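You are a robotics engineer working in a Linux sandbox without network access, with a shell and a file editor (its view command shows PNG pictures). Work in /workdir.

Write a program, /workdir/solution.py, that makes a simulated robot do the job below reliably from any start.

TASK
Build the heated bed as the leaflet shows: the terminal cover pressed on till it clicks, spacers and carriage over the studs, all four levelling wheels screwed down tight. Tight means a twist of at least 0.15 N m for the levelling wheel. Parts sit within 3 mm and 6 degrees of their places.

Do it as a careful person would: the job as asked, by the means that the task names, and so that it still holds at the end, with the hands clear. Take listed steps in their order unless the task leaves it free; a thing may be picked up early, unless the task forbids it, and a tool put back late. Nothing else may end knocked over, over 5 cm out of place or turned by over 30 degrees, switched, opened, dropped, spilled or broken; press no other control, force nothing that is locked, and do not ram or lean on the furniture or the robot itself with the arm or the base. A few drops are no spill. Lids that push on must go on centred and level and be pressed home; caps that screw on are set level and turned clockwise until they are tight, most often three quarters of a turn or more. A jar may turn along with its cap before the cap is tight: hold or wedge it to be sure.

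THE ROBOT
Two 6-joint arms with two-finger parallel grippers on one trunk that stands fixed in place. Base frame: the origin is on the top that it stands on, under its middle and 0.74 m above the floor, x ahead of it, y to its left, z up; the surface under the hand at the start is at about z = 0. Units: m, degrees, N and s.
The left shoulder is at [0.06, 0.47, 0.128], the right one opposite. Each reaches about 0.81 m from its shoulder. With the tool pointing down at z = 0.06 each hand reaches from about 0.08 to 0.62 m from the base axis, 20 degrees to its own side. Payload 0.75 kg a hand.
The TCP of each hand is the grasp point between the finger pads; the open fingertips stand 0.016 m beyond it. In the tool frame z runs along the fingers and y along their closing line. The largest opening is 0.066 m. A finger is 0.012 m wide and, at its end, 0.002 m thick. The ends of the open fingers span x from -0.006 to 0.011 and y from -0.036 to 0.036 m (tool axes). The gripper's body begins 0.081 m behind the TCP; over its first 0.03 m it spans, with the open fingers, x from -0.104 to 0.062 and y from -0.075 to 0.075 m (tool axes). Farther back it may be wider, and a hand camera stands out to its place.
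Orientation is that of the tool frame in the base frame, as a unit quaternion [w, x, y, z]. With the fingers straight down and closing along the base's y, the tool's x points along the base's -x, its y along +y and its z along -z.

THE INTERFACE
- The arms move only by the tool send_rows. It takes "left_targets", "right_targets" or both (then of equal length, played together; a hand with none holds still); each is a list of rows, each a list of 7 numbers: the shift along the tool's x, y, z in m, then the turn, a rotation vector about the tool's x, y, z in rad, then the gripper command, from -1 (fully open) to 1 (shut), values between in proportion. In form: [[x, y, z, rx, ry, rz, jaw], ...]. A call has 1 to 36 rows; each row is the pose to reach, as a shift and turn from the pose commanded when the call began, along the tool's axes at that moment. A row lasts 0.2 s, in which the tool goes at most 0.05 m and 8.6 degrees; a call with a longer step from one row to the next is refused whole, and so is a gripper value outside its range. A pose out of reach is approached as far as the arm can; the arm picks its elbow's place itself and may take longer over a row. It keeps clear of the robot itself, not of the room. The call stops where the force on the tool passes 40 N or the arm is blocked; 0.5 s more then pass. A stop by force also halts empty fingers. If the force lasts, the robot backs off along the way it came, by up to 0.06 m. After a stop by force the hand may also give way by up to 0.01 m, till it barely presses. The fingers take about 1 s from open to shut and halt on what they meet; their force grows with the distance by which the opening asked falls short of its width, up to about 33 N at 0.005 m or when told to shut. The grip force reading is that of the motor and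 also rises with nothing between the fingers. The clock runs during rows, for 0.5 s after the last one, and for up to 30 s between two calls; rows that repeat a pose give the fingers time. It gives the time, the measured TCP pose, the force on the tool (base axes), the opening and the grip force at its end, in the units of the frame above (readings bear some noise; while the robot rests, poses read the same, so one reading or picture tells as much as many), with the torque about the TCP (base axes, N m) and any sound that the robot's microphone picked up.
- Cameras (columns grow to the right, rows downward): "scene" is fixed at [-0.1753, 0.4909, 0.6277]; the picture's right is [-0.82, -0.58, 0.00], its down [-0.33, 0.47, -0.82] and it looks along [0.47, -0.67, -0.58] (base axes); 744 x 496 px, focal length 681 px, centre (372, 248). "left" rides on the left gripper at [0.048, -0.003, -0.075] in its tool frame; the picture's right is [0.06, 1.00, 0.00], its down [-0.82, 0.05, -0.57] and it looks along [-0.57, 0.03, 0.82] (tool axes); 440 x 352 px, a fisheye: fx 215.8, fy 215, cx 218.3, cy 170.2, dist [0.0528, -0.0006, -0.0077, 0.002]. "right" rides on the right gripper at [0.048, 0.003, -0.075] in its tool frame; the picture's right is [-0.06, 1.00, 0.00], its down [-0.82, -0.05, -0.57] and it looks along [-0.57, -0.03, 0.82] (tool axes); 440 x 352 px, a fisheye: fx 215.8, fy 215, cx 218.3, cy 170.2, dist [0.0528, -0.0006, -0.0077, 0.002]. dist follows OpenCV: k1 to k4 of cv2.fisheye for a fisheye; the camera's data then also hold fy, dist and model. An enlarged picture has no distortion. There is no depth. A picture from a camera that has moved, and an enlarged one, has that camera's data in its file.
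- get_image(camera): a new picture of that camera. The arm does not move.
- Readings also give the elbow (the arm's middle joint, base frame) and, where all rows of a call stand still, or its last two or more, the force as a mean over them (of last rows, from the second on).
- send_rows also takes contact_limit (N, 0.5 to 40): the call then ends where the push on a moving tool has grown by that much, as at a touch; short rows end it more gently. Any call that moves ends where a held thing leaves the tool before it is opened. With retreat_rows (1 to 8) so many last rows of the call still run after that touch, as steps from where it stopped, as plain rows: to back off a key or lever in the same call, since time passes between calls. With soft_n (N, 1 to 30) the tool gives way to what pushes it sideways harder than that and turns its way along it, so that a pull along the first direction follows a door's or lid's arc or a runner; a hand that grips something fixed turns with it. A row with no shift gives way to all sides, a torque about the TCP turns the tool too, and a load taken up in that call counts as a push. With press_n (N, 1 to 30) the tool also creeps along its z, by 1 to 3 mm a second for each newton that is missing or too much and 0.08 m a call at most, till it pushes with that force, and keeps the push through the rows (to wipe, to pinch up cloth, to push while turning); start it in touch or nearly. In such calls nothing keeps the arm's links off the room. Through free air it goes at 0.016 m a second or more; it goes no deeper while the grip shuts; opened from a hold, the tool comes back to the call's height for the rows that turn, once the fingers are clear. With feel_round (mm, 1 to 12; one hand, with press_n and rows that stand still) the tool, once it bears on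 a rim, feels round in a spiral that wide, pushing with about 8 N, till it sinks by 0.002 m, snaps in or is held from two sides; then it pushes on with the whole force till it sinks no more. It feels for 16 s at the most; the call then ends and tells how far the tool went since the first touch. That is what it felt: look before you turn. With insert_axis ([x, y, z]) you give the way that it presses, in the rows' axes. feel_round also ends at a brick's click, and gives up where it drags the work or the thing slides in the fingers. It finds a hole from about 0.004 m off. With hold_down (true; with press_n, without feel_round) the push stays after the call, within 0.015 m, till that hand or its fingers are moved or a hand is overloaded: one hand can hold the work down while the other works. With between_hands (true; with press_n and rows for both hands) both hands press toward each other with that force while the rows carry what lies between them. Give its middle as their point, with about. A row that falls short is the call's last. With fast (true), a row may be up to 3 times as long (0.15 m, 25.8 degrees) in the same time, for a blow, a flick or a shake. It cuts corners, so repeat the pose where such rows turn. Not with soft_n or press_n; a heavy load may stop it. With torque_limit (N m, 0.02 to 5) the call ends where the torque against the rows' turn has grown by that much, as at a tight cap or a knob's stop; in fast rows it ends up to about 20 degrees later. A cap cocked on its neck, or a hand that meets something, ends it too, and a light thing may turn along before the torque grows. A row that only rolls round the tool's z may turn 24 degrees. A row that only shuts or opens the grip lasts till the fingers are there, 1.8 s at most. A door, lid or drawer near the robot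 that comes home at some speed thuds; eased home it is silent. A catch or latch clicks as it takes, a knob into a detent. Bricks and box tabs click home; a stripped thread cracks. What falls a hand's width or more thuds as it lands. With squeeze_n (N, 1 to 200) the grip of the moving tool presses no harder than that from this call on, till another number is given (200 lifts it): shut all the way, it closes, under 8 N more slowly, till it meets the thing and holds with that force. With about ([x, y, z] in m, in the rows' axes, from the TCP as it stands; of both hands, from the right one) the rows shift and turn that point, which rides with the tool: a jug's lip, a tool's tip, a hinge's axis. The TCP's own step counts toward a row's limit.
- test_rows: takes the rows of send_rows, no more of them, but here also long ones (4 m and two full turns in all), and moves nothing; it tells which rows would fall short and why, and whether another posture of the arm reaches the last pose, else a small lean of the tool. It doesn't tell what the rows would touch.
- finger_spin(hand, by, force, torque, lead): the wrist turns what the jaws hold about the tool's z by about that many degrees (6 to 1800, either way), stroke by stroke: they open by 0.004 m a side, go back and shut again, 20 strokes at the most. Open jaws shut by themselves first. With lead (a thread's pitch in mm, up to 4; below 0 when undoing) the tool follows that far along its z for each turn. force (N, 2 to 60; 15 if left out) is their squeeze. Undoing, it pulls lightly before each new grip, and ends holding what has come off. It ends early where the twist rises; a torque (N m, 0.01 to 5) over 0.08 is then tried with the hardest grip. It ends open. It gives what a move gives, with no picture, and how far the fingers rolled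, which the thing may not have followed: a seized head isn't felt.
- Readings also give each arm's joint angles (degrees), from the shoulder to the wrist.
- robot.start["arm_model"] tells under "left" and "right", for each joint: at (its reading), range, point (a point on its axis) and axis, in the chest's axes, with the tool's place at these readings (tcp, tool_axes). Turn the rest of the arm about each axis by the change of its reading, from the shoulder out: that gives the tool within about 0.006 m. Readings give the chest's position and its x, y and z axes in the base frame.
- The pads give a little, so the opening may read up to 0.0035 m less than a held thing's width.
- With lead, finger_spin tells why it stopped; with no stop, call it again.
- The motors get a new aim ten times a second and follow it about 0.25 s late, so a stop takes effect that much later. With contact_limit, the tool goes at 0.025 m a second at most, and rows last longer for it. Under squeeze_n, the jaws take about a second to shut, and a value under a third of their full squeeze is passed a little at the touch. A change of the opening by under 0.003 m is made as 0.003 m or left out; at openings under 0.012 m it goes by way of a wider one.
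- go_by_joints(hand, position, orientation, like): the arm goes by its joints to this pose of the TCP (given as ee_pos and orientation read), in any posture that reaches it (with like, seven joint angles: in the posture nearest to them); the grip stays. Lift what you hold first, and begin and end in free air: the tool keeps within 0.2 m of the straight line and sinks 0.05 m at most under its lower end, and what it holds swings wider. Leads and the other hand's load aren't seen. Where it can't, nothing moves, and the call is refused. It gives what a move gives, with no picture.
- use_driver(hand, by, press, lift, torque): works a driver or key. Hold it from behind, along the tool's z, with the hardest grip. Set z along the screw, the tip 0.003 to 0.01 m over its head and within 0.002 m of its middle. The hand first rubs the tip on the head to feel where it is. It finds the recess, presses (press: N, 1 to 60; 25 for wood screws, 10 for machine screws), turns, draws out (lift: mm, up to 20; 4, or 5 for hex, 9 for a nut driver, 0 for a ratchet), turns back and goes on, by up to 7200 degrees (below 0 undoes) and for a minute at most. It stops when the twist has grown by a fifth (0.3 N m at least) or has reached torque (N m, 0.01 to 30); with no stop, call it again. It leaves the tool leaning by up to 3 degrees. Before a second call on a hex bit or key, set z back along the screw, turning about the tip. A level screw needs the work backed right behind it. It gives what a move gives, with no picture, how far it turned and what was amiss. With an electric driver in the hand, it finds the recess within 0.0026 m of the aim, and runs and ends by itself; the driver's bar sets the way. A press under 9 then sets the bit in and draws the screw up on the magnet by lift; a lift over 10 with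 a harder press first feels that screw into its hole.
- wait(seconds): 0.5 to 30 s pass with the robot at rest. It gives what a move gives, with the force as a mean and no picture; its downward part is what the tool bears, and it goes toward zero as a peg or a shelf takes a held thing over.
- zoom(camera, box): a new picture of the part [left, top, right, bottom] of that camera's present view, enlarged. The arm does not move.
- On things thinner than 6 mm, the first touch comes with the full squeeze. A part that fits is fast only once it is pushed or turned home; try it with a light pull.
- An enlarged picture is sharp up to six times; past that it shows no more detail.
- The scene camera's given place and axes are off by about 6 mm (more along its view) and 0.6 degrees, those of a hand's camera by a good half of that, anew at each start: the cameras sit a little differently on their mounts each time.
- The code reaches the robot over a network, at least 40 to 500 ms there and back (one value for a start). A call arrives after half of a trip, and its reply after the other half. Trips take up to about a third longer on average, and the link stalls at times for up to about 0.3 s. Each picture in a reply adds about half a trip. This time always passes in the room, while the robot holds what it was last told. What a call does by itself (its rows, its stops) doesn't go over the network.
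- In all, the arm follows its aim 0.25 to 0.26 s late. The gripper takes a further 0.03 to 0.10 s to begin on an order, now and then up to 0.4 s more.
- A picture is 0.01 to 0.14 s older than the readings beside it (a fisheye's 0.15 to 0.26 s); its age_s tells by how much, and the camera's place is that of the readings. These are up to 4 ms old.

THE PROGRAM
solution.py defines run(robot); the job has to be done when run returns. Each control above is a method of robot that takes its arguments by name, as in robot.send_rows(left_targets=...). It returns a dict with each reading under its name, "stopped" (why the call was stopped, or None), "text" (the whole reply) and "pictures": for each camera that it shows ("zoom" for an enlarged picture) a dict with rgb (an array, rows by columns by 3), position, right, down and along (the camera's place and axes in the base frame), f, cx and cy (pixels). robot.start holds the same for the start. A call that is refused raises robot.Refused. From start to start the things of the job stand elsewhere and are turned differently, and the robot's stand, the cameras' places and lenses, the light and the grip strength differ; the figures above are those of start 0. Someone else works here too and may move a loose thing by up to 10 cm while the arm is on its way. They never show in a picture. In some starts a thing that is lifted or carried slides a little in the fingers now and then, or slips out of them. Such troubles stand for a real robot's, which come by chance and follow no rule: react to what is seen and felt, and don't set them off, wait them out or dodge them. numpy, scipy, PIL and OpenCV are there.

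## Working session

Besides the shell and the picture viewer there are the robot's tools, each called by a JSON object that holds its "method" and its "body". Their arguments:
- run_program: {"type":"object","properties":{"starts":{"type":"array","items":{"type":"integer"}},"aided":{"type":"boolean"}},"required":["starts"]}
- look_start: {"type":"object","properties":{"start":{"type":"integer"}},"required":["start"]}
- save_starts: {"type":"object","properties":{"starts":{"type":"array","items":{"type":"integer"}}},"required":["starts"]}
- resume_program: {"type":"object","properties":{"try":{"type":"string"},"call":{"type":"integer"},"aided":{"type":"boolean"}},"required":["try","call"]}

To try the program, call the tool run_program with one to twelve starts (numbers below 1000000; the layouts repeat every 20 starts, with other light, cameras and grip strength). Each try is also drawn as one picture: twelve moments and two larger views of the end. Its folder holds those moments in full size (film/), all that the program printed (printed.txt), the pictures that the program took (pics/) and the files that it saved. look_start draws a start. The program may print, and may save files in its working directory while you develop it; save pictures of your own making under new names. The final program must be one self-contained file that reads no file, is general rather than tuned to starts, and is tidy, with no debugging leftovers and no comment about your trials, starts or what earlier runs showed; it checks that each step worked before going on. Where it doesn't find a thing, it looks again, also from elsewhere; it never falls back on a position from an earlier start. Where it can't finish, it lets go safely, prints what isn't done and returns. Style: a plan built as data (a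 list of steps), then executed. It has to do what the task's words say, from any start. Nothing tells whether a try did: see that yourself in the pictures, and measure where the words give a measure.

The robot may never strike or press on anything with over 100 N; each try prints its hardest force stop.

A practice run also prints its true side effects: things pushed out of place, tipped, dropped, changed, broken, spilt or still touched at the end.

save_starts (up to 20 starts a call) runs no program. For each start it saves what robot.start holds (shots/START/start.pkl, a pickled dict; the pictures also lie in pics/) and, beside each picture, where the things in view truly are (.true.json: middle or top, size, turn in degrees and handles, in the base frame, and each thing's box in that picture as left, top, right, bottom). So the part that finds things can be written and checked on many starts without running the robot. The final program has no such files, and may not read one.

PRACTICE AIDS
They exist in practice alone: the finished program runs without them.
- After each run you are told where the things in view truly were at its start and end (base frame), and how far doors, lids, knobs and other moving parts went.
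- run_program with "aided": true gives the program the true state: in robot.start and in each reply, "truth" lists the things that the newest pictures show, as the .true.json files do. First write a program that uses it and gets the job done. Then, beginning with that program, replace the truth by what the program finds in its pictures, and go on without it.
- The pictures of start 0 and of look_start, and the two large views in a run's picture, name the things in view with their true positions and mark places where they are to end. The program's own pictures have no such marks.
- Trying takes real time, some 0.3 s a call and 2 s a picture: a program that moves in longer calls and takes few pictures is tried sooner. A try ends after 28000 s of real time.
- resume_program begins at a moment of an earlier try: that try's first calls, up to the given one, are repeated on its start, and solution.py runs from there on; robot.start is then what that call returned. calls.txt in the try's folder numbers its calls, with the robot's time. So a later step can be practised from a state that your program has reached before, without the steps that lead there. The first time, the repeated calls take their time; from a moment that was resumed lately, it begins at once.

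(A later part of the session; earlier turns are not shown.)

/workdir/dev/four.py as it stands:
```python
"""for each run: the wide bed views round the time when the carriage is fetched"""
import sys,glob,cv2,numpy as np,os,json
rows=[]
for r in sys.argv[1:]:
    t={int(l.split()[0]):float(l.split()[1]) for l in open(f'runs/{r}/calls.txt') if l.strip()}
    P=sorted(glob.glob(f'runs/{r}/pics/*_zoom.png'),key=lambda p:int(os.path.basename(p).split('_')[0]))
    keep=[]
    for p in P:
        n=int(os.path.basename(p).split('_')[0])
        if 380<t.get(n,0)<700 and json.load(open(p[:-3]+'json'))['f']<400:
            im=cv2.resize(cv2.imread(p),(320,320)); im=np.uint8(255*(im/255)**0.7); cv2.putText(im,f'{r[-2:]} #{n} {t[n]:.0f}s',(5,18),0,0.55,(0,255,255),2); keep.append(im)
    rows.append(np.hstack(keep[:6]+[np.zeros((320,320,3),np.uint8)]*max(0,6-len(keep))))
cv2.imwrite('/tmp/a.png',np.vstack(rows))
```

View /tmp/a.png

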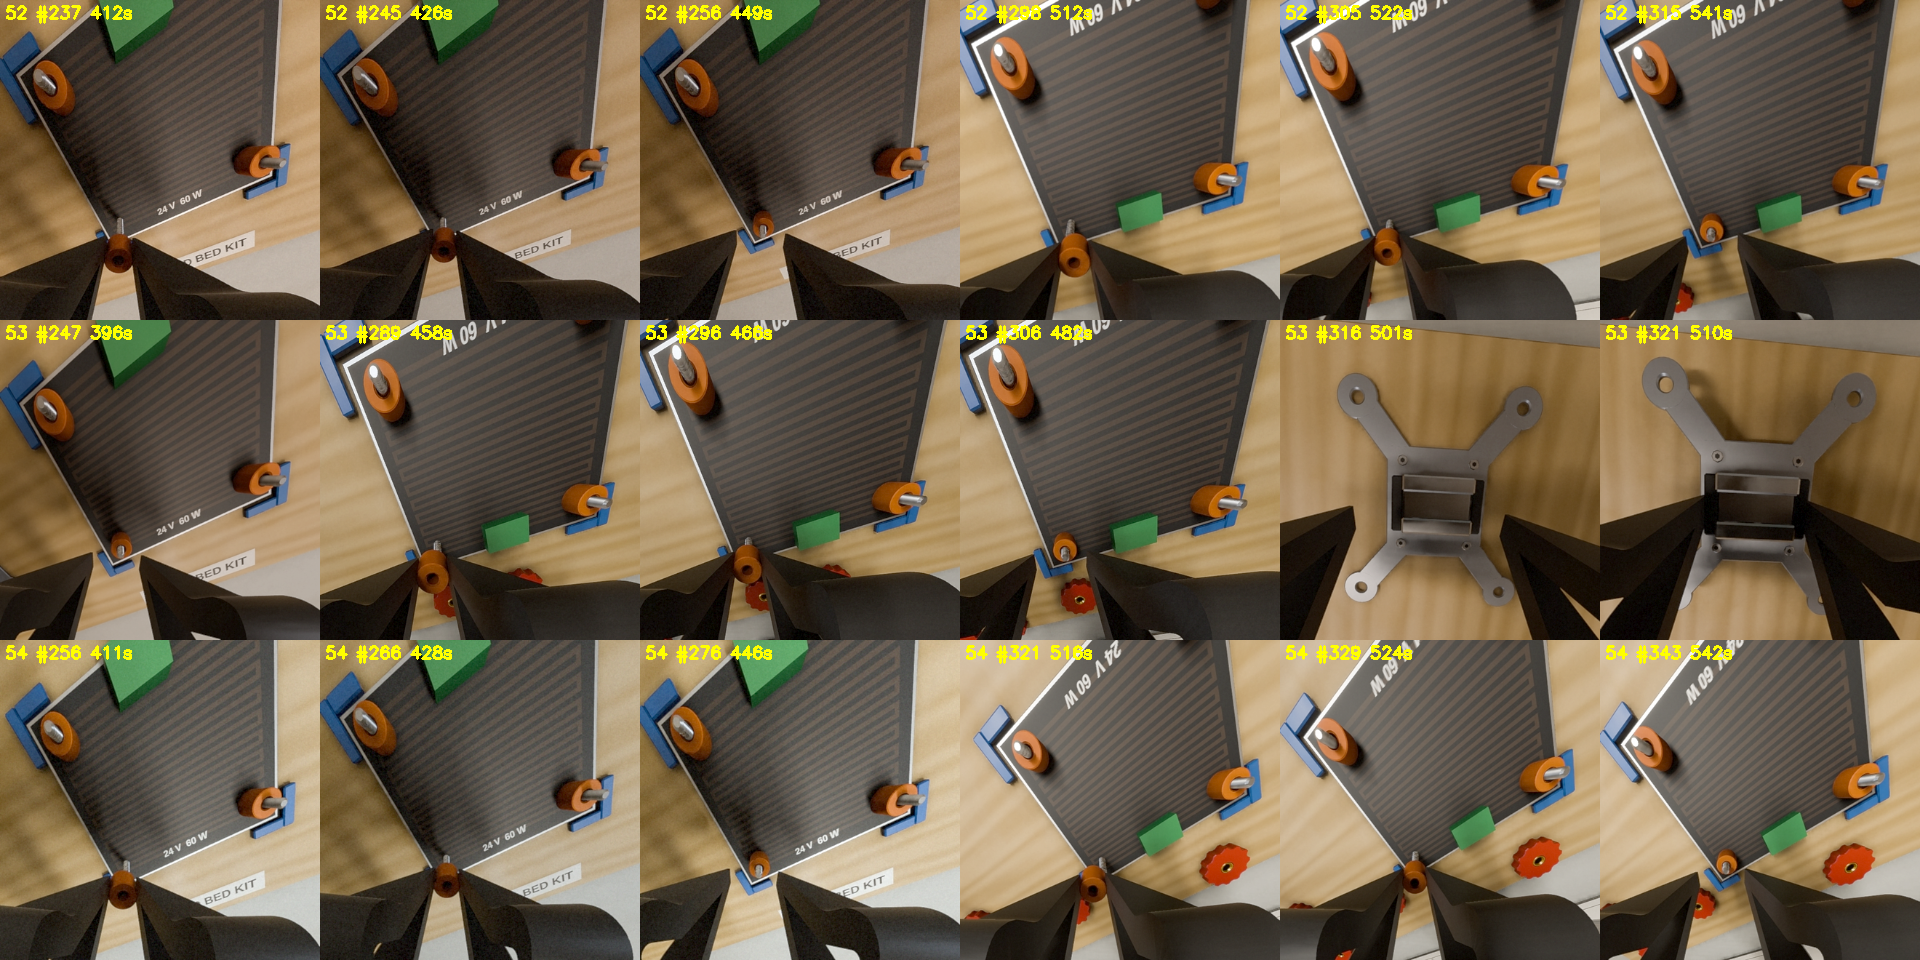

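{"method": "run_program", "body": {"starts": [55,56,57,58,59]}}

```text
start 55: the program ran to its end; ended at 1738 s after 1163 calls; force stops 0; side effects: none; picture: runs/045_start55/film.png
truly, at the start (base frame, m): silicone spacer middle [0.211, 0.155, 0.008], turned -90.0 degrees; silicone spacer middle [0.235, -0.057, 0.019], turned -62.0 degrees; silicone spacer middle [0.195, -0.04, 0.009], turned -11.0 degrees; silicone spacer middle [0.21, -0.125, 0.009], turned -132.0 degrees; bed carriage middle [0.39, 0.159, 0.019], turned 44.0 degrees; terminal cover middle [0.268, 0.022, 0.017], turned 92.0 degrees; levelling wheel middle [0.313, -0.192, 0.016], turned -23.0 degrees; levelling wheel middle [0.466, -0.248, 0.016], turned 165.0 degrees; levelling wheel middle [0.401, 0.049, 0.016], turned -178.0 degrees; levelling wheel middle [0.408, -0.252, 0.016], turned 6.0 degrees; teal t-shirt middle [0.365, 0.423, 0.039], its own corners (two of the hem, then the upper outer ends) [[0.361, 0.343, 0.006], [0.342, 0.419, 0.005], [0.464, 0.44, 0.005], [0.292, 0.363, 0.007]], the middle of its top edge [0.418, 0.514, 0.005], 17% lying open; heated bed middle [0.35, -0.06, 0.027], turned -90.0 degrees; washing tub middle [0.375, 0.415, 0.03], turned 0.0 degrees; bed kit board middle [0.35, -0.06, 0.008], turned -90.0 degrees; heated bed leaflet middle [0.623, -0.069, 0.133], turned -95.0 degrees
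truly, at the end (base frame, m): silicone spacer middle [0.393, -0.109, 0.023], turned 14.0 degrees; silicone spacer middle [0.313, -0.108, 0.023], turned 32.0 degrees; silicone spacer middle [0.313, -0.012, 0.023], turned -7.0 degrees; silicone spacer middle [0.393, -0.013, 0.023], turned -100.0 degrees; bed carriage middle [0.353, -0.061, 0.04], turned -90.0 degrees; terminal cover middle [0.398, -0.061, 0.02], turned 90.0 degrees; levelling wheel middle [0.393, -0.013, 0.04], turned -92.0 degrees; levelling wheel middle [0.313, -0.013, 0.04], turned 165.0 degrees; levelling wheel middle [0.392, -0.109, 0.04], turned 103.0 degrees; levelling wheel middle [0.312, -0.109, 0.04], turned -147.0 degrees; teal t-shirt middle [0.365, 0.423, 0.039], its own corners (two of the hem, then the upper outer ends) [[0.361, 0.343, 0.006], [0.342, 0.419, 0.005], [0.464, 0.44, 0.005], [0.292, 0.363, 0.007]], the middle of its top edge [0.418, 0.514, 0.005], 17% lying open; folded teal t-shirt middle [0.322, -0.5, 0.052], turned -90.0 degrees; washing tub middle [0.375, 0.415, 0.03], turned 0.0 degrees; folded teal t-shirt middle [0.333, -0.501, 0.031], turned -89.0 degrees; folded teal t-shirt middle [0.324, -0.498, 0.01], turned -91.0 degrees; heated bed middle [0.352, -0.061, 0.027], turned -90.0 degrees
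screw a wheel down on stud 4: the levelling wheel has been moved
The bed is built.

start 56: the program ran to its end; ended at 1711 s after 1135 calls; force stops 0; side effects: none; picture: runs/045_start56/film.png
truly, at the start (base frame, m): silicone spacer middle [0.405, 0.223, 0.008], turned -179.0 degrees; silicone spacer middle [0.266, -0.023, 0.019], turned 173.0 degrees; silicone spacer middle [0.239, -0.065, 0.019], turned 122.0 degrees; silicone spacer middle [0.272, 0.138, 0.019], turned 21.0 degrees; bed carriage middle [0.381, 0.083, 0.019], turned -84.0 degrees; terminal cover middle [0.244, 0.033, 0.017], turned 37.0 degrees; levelling wheel middle [0.467, -0.274, 0.016], turned -108.0 degrees; levelling wheel middle [0.329, -0.177, 0.016], turned 19.0 degrees; levelling wheel middle [0.447, -0.184, 0.016], turned 124.0 degrees; levelling wheel middle [0.391, -0.194, 0.016], turned 3.0 degrees; heated bed middle [0.35, -0.06, 0.027], turned -90.0 degrees; bed kit board middle [0.35, -0.06, 0.008], turned -90.0 degrees; teal t-shirt middle [0.365, 0.423, 0.039], its own corners (two of the hem, then the upper outer ends) [[0.361, 0.343, 0.006], [0.342, 0.419, 0.005], [0.464, 0.44, 0.005], [0.292, 0.363, 0.007]], the middle of its top edge [0.418, 0.514, 0.005], 17% lying open; washing tub middle [0.375, 0.415, 0.03], turned 0.0 degrees; heated bed leaflet middle [0.642, -0.045, 0.133], turned -93.0 degrees; folded teal t-shirt middle [0.322, -0.5, 0.052], turned -90.0 degrees
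truly, at the end (base frame, m): silicone spacer middle [0.39, -0.11, 0.023], turned -174.0 degrees; silicone spacer middle [0.31, -0.108, 0.023], turned 1.0 degrees; silicone spacer middle [0.393, -0.014, 0.023], turned 117.0 degrees; silicone spacer middle [0.312, -0.012, 0.023], turned -100.0 degrees; bed carriage middle [0.352, -0.061, 0.04], turned -91.0 degrees; terminal cover middle [0.397, -0.061, 0.02], turned 89.0 degrees; levelling wheel middle [0.312, -0.012, 0.04], turned -105.0 degrees; levelling wheel middle [0.392, -0.013, 0.04], turned 48.0 degrees; levelling wheel middle [0.39, -0.109, 0.04], turned -30.0 degrees; levelling wheel middle [0.31, -0.108, 0.04], turned 103.0 degrees; teal t-shirt middle [0.365, 0.423, 0.039], its own corners (two of the hem, then the upper outer ends) [[0.361, 0.343, 0.006], [0.342, 0.419, 0.005], [0.464, 0.44, 0.005], [0.292, 0.363, 0.007]], the middle of its top edge [0.418, 0.514, 0.005], 17% lying open; folded teal t-shirt middle [0.322, -0.5, 0.052], turned -90.0 degrees; washing tub middle [0.375, 0.415, 0.03], turned 0.0 degrees; folded teal t-shirt middle [0.333, -0.501, 0.031], turned -89.0 degrees; folded teal t-shirt middle [0.324, -0.498, 0.01], turned -91.0 degrees; heated bed middle [0.351, -0.061, 0.027], turned -91.0 degrees
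The bed is built.

start 57: the program ran to its end; ended at 2135 s after 1167 calls; force stops 0; side effects: none; picture: runs/045_start57/film.png
truly, at the start (base frame, m): silicone spacer middle [0.245, 0.227, 0.008], turned 179.0 degrees; silicone spacer middle [0.211, -0.186, 0.009], turned -60.0 degrees; silicone spacer middle [0.279, -0.23, 0.019], turned 146.0 degrees; silicone spacer middle [0.23, -0.251, 0.019], turned -103.0 degrees; bed carriage middle [0.356, 0.094, 0.019], turned 146.0 degrees; terminal cover middle [0.244, -0.146, 0.017], turned 3.0 degrees; levelling wheel middle [0.446, -0.053, 0.016], turned -166.0 degrees; levelling wheel middle [0.318, -0.28, 0.016], turned -67.0 degrees; levelling wheel middle [0.344, -0.213, 0.016], turned 2.0 degrees; levelling wheel middle [0.464, -0.279, 0.016], turned -172.0 degrees; heated bed middle [0.35, -0.06, 0.027], turned -90.0 degrees; bed kit board middle [0.35, -0.06, 0.008], turned -90.0 degrees; folded teal t-shirt middle [0.322, -0.5, 0.052], turned -90.0 degrees; heated bed leaflet middle [0.642, -0.035, 0.133], turned -92.0 degrees; folded teal t-shirt middle [0.333, -0.501, 0.031], turned -89.0 degrees; folded teal t-shirt middle [0.324, -0.498, 0.01], turned -91.0 degrees
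truly, at the end (base frame, m): silicone spacer middle [0.392, -0.109, 0.023], turned 63.0 degrees; silicone spacer middle [0.312, -0.108, 0.023], turned 136.0 degrees; silicone spacer middle [0.313, -0.013, 0.023], turned -95.0 degrees; silicone spacer middle [0.393, -0.013, 0.023], turned -104.0 degrees; bed carriage middle [0.352, -0.062, 0.04], turned 89.0 degrees; terminal cover middle [0.398, -0.062, 0.02], turned -91.0 degrees; levelling wheel middle [0.312, -0.012, 0.04], turned -164.0 degrees; levelling wheel middle [0.392, -0.013, 0.04], turned -129.0 degrees; levelling wheel middle [0.311, -0.108, 0.04], turned 90.0 degrees; levelling wheel middle [0.391, -0.109, 0.04], turned 49.0 degrees; teal t-shirt middle [0.365, 0.423, 0.039], its own corners (two of the hem, then the upper outer ends) [[0.361, 0.343, 0.006], [0.342, 0.419, 0.005], [0.464, 0.44, 0.005], [0.292, 0.363, 0.007]], the middle of its top edge [0.418, 0.514, 0.005], 17% lying open; folded teal t-shirt middle [0.322, -0.5, 0.052], turned -90.0 degrees; washing tub middle [0.375, 0.415, 0.03], turned 0.0 degrees; folded teal t-shirt middle [0.333, -0.501, 0.031], turned -89.0 degrees; folded teal t-shirt middle [0.324, -0.498, 0.01], turned -91.0 degrees; heated bed middle [0.352, -0.061, 0.027], turned -91.0 degrees
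The bed is built.

start 58: the program ran to its end; ended at 1408 s after 1036 calls; force stops 0; side effects: none; picture: runs/045_start58/film.png
truly, at the start (base frame, m): silicone spacer middle [0.228, 0.196, 0.019], turned 11.0 degrees; silicone spacer middle [0.216, 0.011, 0.009], turned 152.0 degrees; silicone spacer middle [0.198, 0.131, 0.009], turned 93.0 degrees; silicone spacer middle [0.294, 0.033, 0.019], turned 28.0 degrees; bed carriage middle [0.419, 0.144, 0.019], turned 94.0 degrees; terminal cover middle [0.227, -0.178, 0.017], turned 178.0 degrees; levelling wheel middle [0.33, -0.2, 0.016], turned -90.0 degrees; levelling wheel middle [0.379, -0.26, 0.016], turned -178.0 degrees; levelling wheel middle [0.415, -0.2, 0.016], turned -44.0 degrees; levelling wheel middle [0.445, -0.119, 0.016], turned -112.0 degrees; heated bed middle [0.35, -0.06, 0.027], turned -90.0 degrees; bed kit board middle [0.35, -0.06, 0.008], turned -90.0 degrees; heated bed leaflet middle [0.599, -0.156, 0.133], turned -87.0 degrees; teal t-shirt middle [0.365, 0.423, 0.039], its own corners (two of the hem, then the upper outer ends) [[0.361, 0.343, 0.006], [0.342, 0.419, 0.005], [0.464, 0.44, 0.005], [0.292, 0.363, 0.007]], the middle of its top edge [0.418, 0.514, 0.005], 17% lying open; washing tub middle [0.375, 0.415, 0.03], turned 0.0 degrees; folded teal t-shirt middle [0.322, -0.5, 0.052], turned -90.0 degrees
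truly, at the end (base frame, m): silicone spacer middle [0.391, -0.109, 0.023], turned -139.0 degrees; silicone spacer middle [0.312, -0.012, 0.023], turned -16.0 degrees; silicone spacer middle [0.311, -0.107, 0.023], turned 117.0 degrees; bed carriage middle [0.351, -0.061, 0.04], turned 89.0 degrees; terminal cover middle [0.397, -0.061, 0.02], turned 89.0 degrees; levelling wheel middle [0.392, -0.013, 0.04], turned -147.0 degrees; levelling wheel middle [0.31, -0.107, 0.04], turned -61.0 degrees; levelling wheel middle [0.312, -0.011, 0.04], turned -9.0 degrees; levelling wheel middle [0.39, -0.109, 0.04], turned 58.0 degrees; teal t-shirt middle [0.365, 0.423, 0.039], its own corners (two of the hem, then the upper outer ends) [[0.361, 0.343, 0.006], [0.342, 0.419, 0.005], [0.464, 0.44, 0.005], [0.292, 0.363, 0.007]], the middle of its top edge [0.418, 0.514, 0.005], 17% lying open; folded teal t-shirt middle [0.322, -0.5, 0.052], turned -90.0 degrees; washing tub middle [0.375, 0.415, 0.03], turned 0.0 degrees; folded teal t-shirt middle [0.333, -0.501, 0.031], turned -89.0 degrees; folded teal t-shirt middle [0.324, -0.498, 0.01], turned -91.0 degrees; heated bed middle [0.351, -0.06, 0.027], turned -91.0 degrees; bed kit board middle [0.351, -0.06, 0.008], turned -90.0 degrees
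screw a wheel down on stud 2: the levelling wheel has been moved
The bed is built.

start 59: the program ran to its end; ended at 1539 s after 1080 calls; force stops 0; side effects: none; picture: runs/045_start59/film.png
truly, at the start (base frame, m): silicone spacer middle [0.289, 0.225, 0.009], turned -3.0 degrees; silicone spacer middle [0.269, 0.048, 0.019], turned 162.0 degrees; silicone spacer middle [0.217, 0.086, 0.009], turned 95.0 degrees; silicone spacer middle [0.29, 0.083, 0.019], turned -10.0 degrees; bed carriage middle [0.401, 0.153, 0.019], turned 72.0 degrees; terminal cover middle [0.209, 0.024, 0.009], turned -79.0 degrees; levelling wheel middle [0.443, -0.054, 0.016], turned 81.0 degrees; levelling wheel middle [0.318, -0.28, 0.016], turned -67.0 degrees; levelling wheel middle [0.466, -0.281, 0.016], turned -127.0 degrees; levelling wheel middle [0.379, -0.254, 0.016], turned -4.0 degrees; heated bed middle [0.35, -0.06, 0.027], turned -90.0 degrees; bed kit board middle [0.35, -0.06, 0.008], turned -90.0 degrees; teal t-shirt middle [0.365, 0.423, 0.039], its own corners (two of the hem, then the upper outer ends) [[0.361, 0.343, 0.006], [0.342, 0.419, 0.005], [0.464, 0.44, 0.005], [0.292, 0.363, 0.007]], the middle of its top edge [0.418, 0.514, 0.005], 17% lying open; washing tub middle [0.375, 0.415, 0.03], turned 0.0 degrees; heated bed leaflet middle [0.65, -0.1, 0.133], turned -90.0 degrees; folded teal t-shirt middle [0.322, -0.5, 0.052], turned -90.0 degrees
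truly, at the end (base frame, m): silicone spacer middle [0.392, -0.108, 0.023], turned -67.0 degrees; silicone spacer middle [0.393, -0.013, 0.023], turned 147.0 degrees; silicone spacer middle [0.312, -0.108, 0.023], turned -132.0 degrees; silicone spacer middle [0.313, -0.012, 0.023], turned -114.0 degrees; bed carriage middle [0.352, -0.061, 0.04], turned 89.0 degrees; terminal cover middle [0.398, -0.061, 0.02], turned -90.0 degrees; levelling wheel middle [0.312, -0.012, 0.04], turned -178.0 degrees; levelling wheel middle [0.392, -0.013, 0.04], turned -40.0 degrees; levelling wheel middle [0.392, -0.109, 0.04], turned 95.0 degrees; levelling wheel middle [0.312, -0.108, 0.04], turned -163.0 degrees; teal t-shirt middle [0.365, 0.423, 0.039], its own corners (two of the hem, then the upper outer ends) [[0.361, 0.343, 0.006], [0.342, 0.419, 0.005], [0.464, 0.44, 0.005], [0.292, 0.363, 0.007]], the middle of its top edge [0.418, 0.514, 0.005], 17% lying open; folded teal t-shirt middle [0.322, -0.5, 0.052], turned -90.0 degrees; washing tub middle [0.375, 0.415, 0.03], turned 0.0 degrees; folded teal t-shirt middle [0.333, -0.501, 0.031], turned -89.0 degrees; folded teal t-shirt middle [0.324, -0.498, 0.01], turned -91.0 degrees; heated bed middle [0.352, -0.061, 0.027], turned -90.0 degrees
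The bed is built.
```

```bash
cd /workdir && md5sum solution.py runs/04[45]_start5*/solution.py | cut -c1-12 | sort | uniq -c && python3 dev/four.py 045_start58 && cp /tmp/a.png /tmp/b.png && python3 - <<'E'
import glob,cv2,os,numpy as np
rows=[]
for r in ('045_start55','045_start58'):
    t={int(l.split()[0]):float(l.split()[1]) for l in open(f'runs/{r}/calls.txt') if l.strip()}
    P=[p for p in glob.glob(f'runs/{r}/pics/*.png') if 'zoom' not in p]
    P=sorted((int(os.path.basename(p).split('_')[0]),p) for p in P)
    print(r,[(n,int(t[n]),os.path.basename(p)[-8:-4]) for n,p in P if n and t[n]>480])
E
```

```text
     11 f6a765cd17db
045_start55 [(338, 561, 'left'), (392, 650, 'ight'), (621, 977, 'ight'), (811, 1237, 'ight'), (1014, 1534, 'left'), (1032, 1560, 'left'), (1043, 1572, 'ight'), (1045, 1577, 'ight')]
045_start58 [(326, 510, 'left'), (365, 557, 'ight'), (547, 786, 'ight'), (739, 1024, 'ight'), (919, 1258, 'ight')]
```

View /tmp/b.png

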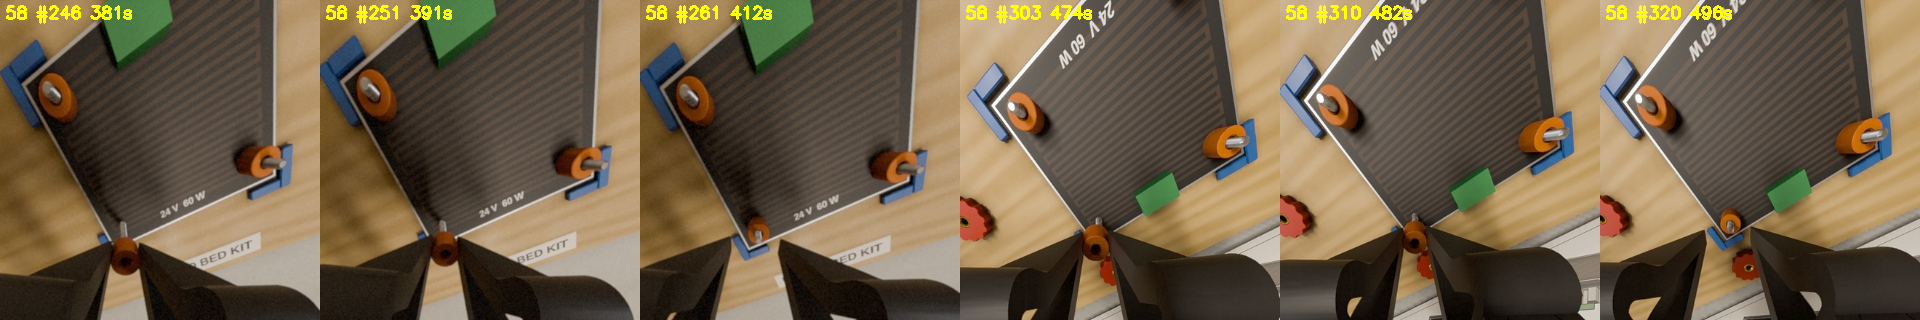

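```bash
cd /workdir && python3 - <<'E'
import glob,cv2,os,numpy as np,json
def tiles(r,lo,hi):
    t={int(l.split()[0]):float(l.split()[1]) for l in open(f'runs/{r}/calls.txt') if l.strip()}
    P=sorted((int(os.path.basename(p).split('_')[0]),p) for p in glob.glob(f'runs/{r}/pics/*.png'))
    out=[]
    for n,p in P:
        if lo<=n<=hi:
            im=cv2.resize(cv2.imread(p),(230,230)); im=np.uint8(255*(im/255)**0.7); cv2.putText(im,f'{r[-2:]} #{n} {t[n]:.0f}s',(4,16),0,0.5,(0,255,255),2); out.append(im)
    return out
def grid(T,w=8):
    T=T+[np.zeros_like(T[0])]*(-len(T)%w); return np.vstack([np.hstack(T[i:i+w]) for i in range(0,len(T),w)])
cv2.imwrite('/tmp/a.png',np.vstack([grid(tiles('045_start55',1014,1056)),grid(tiles('045_start58',547,739))]))
E
```

```text
(no output)
```

View /tmp/a.png

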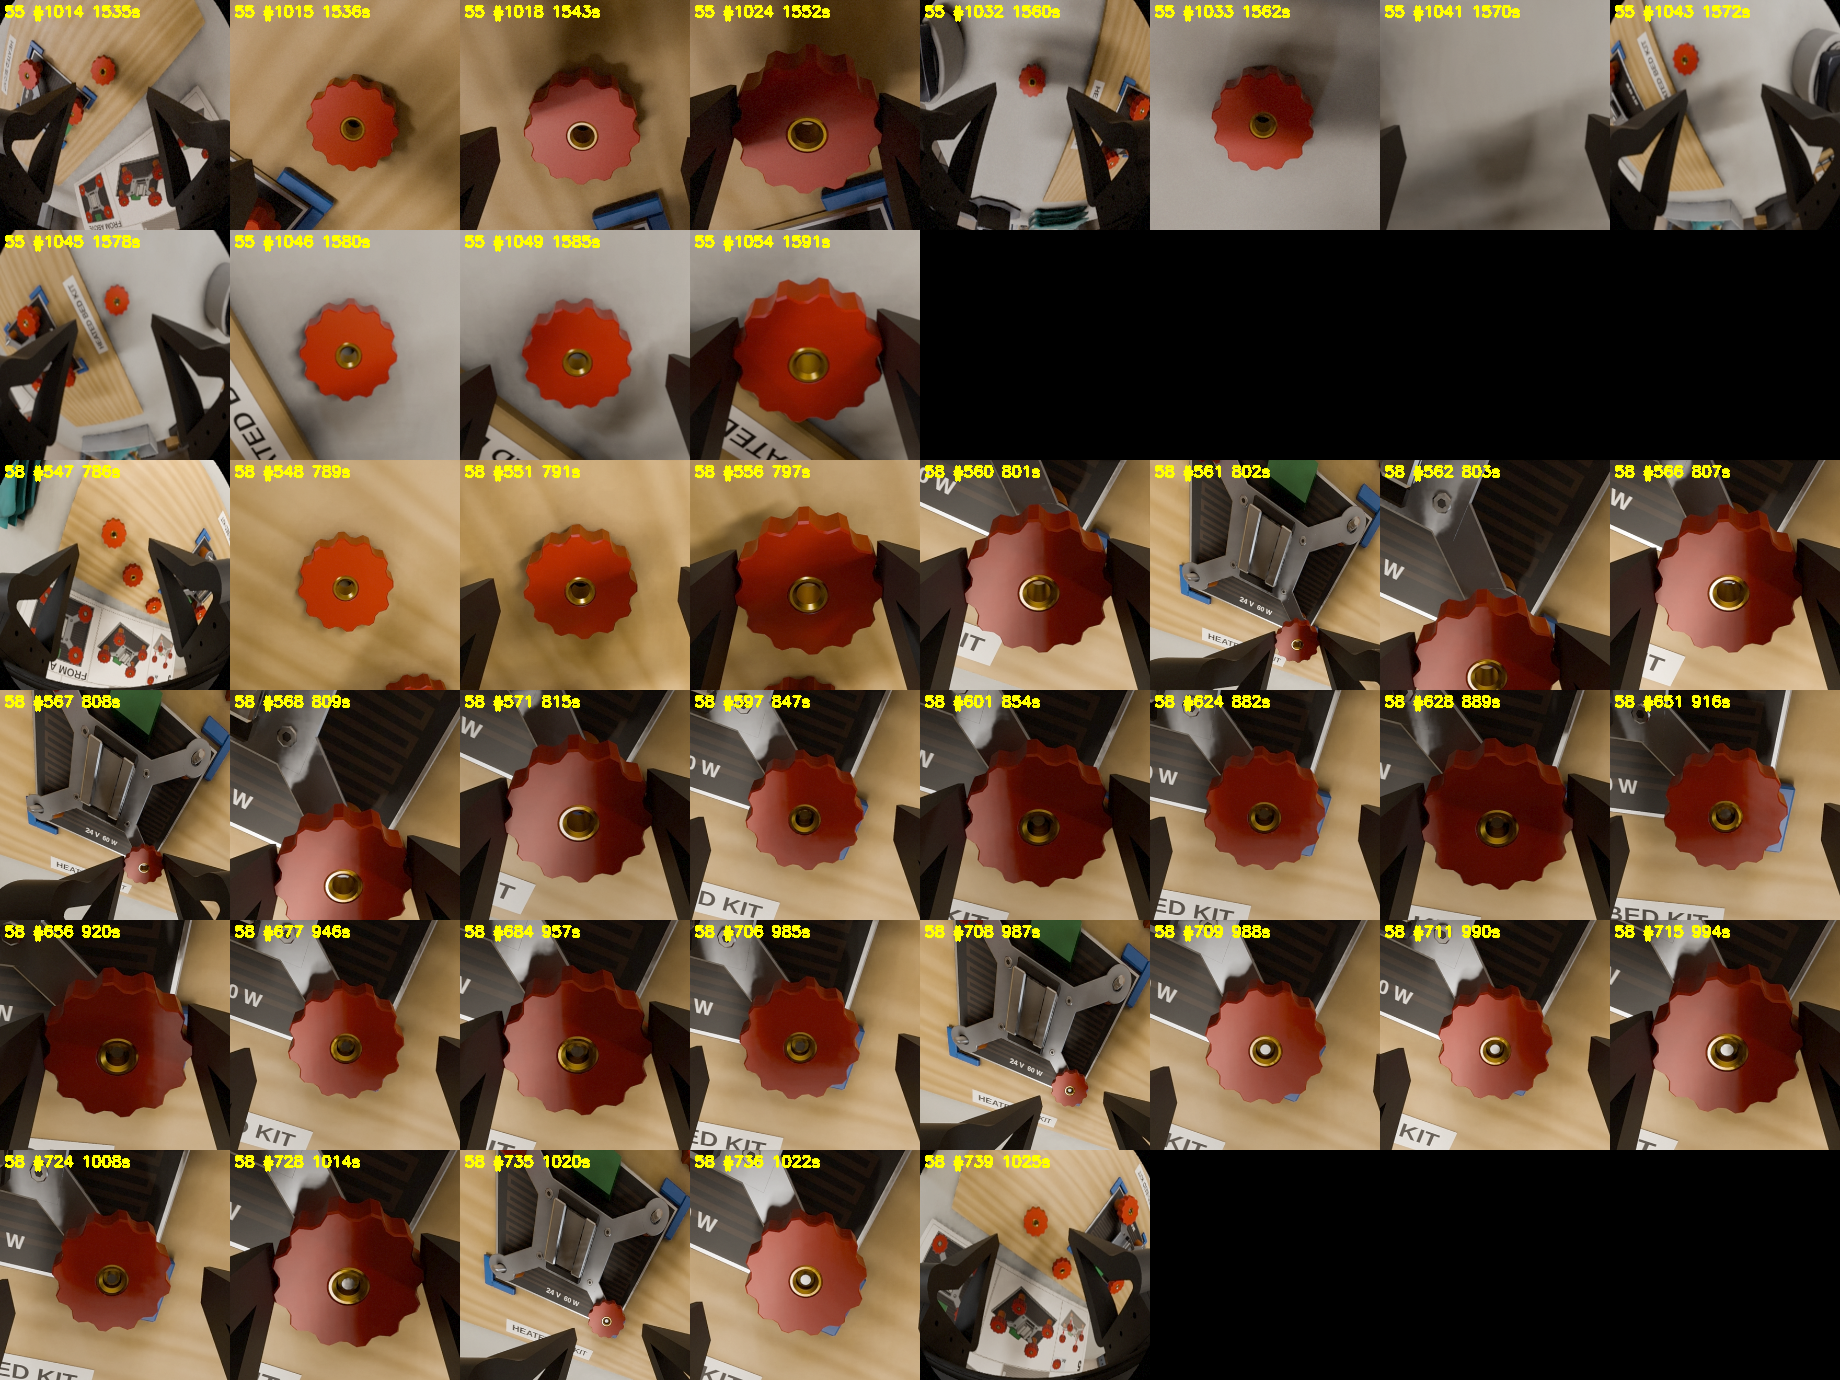

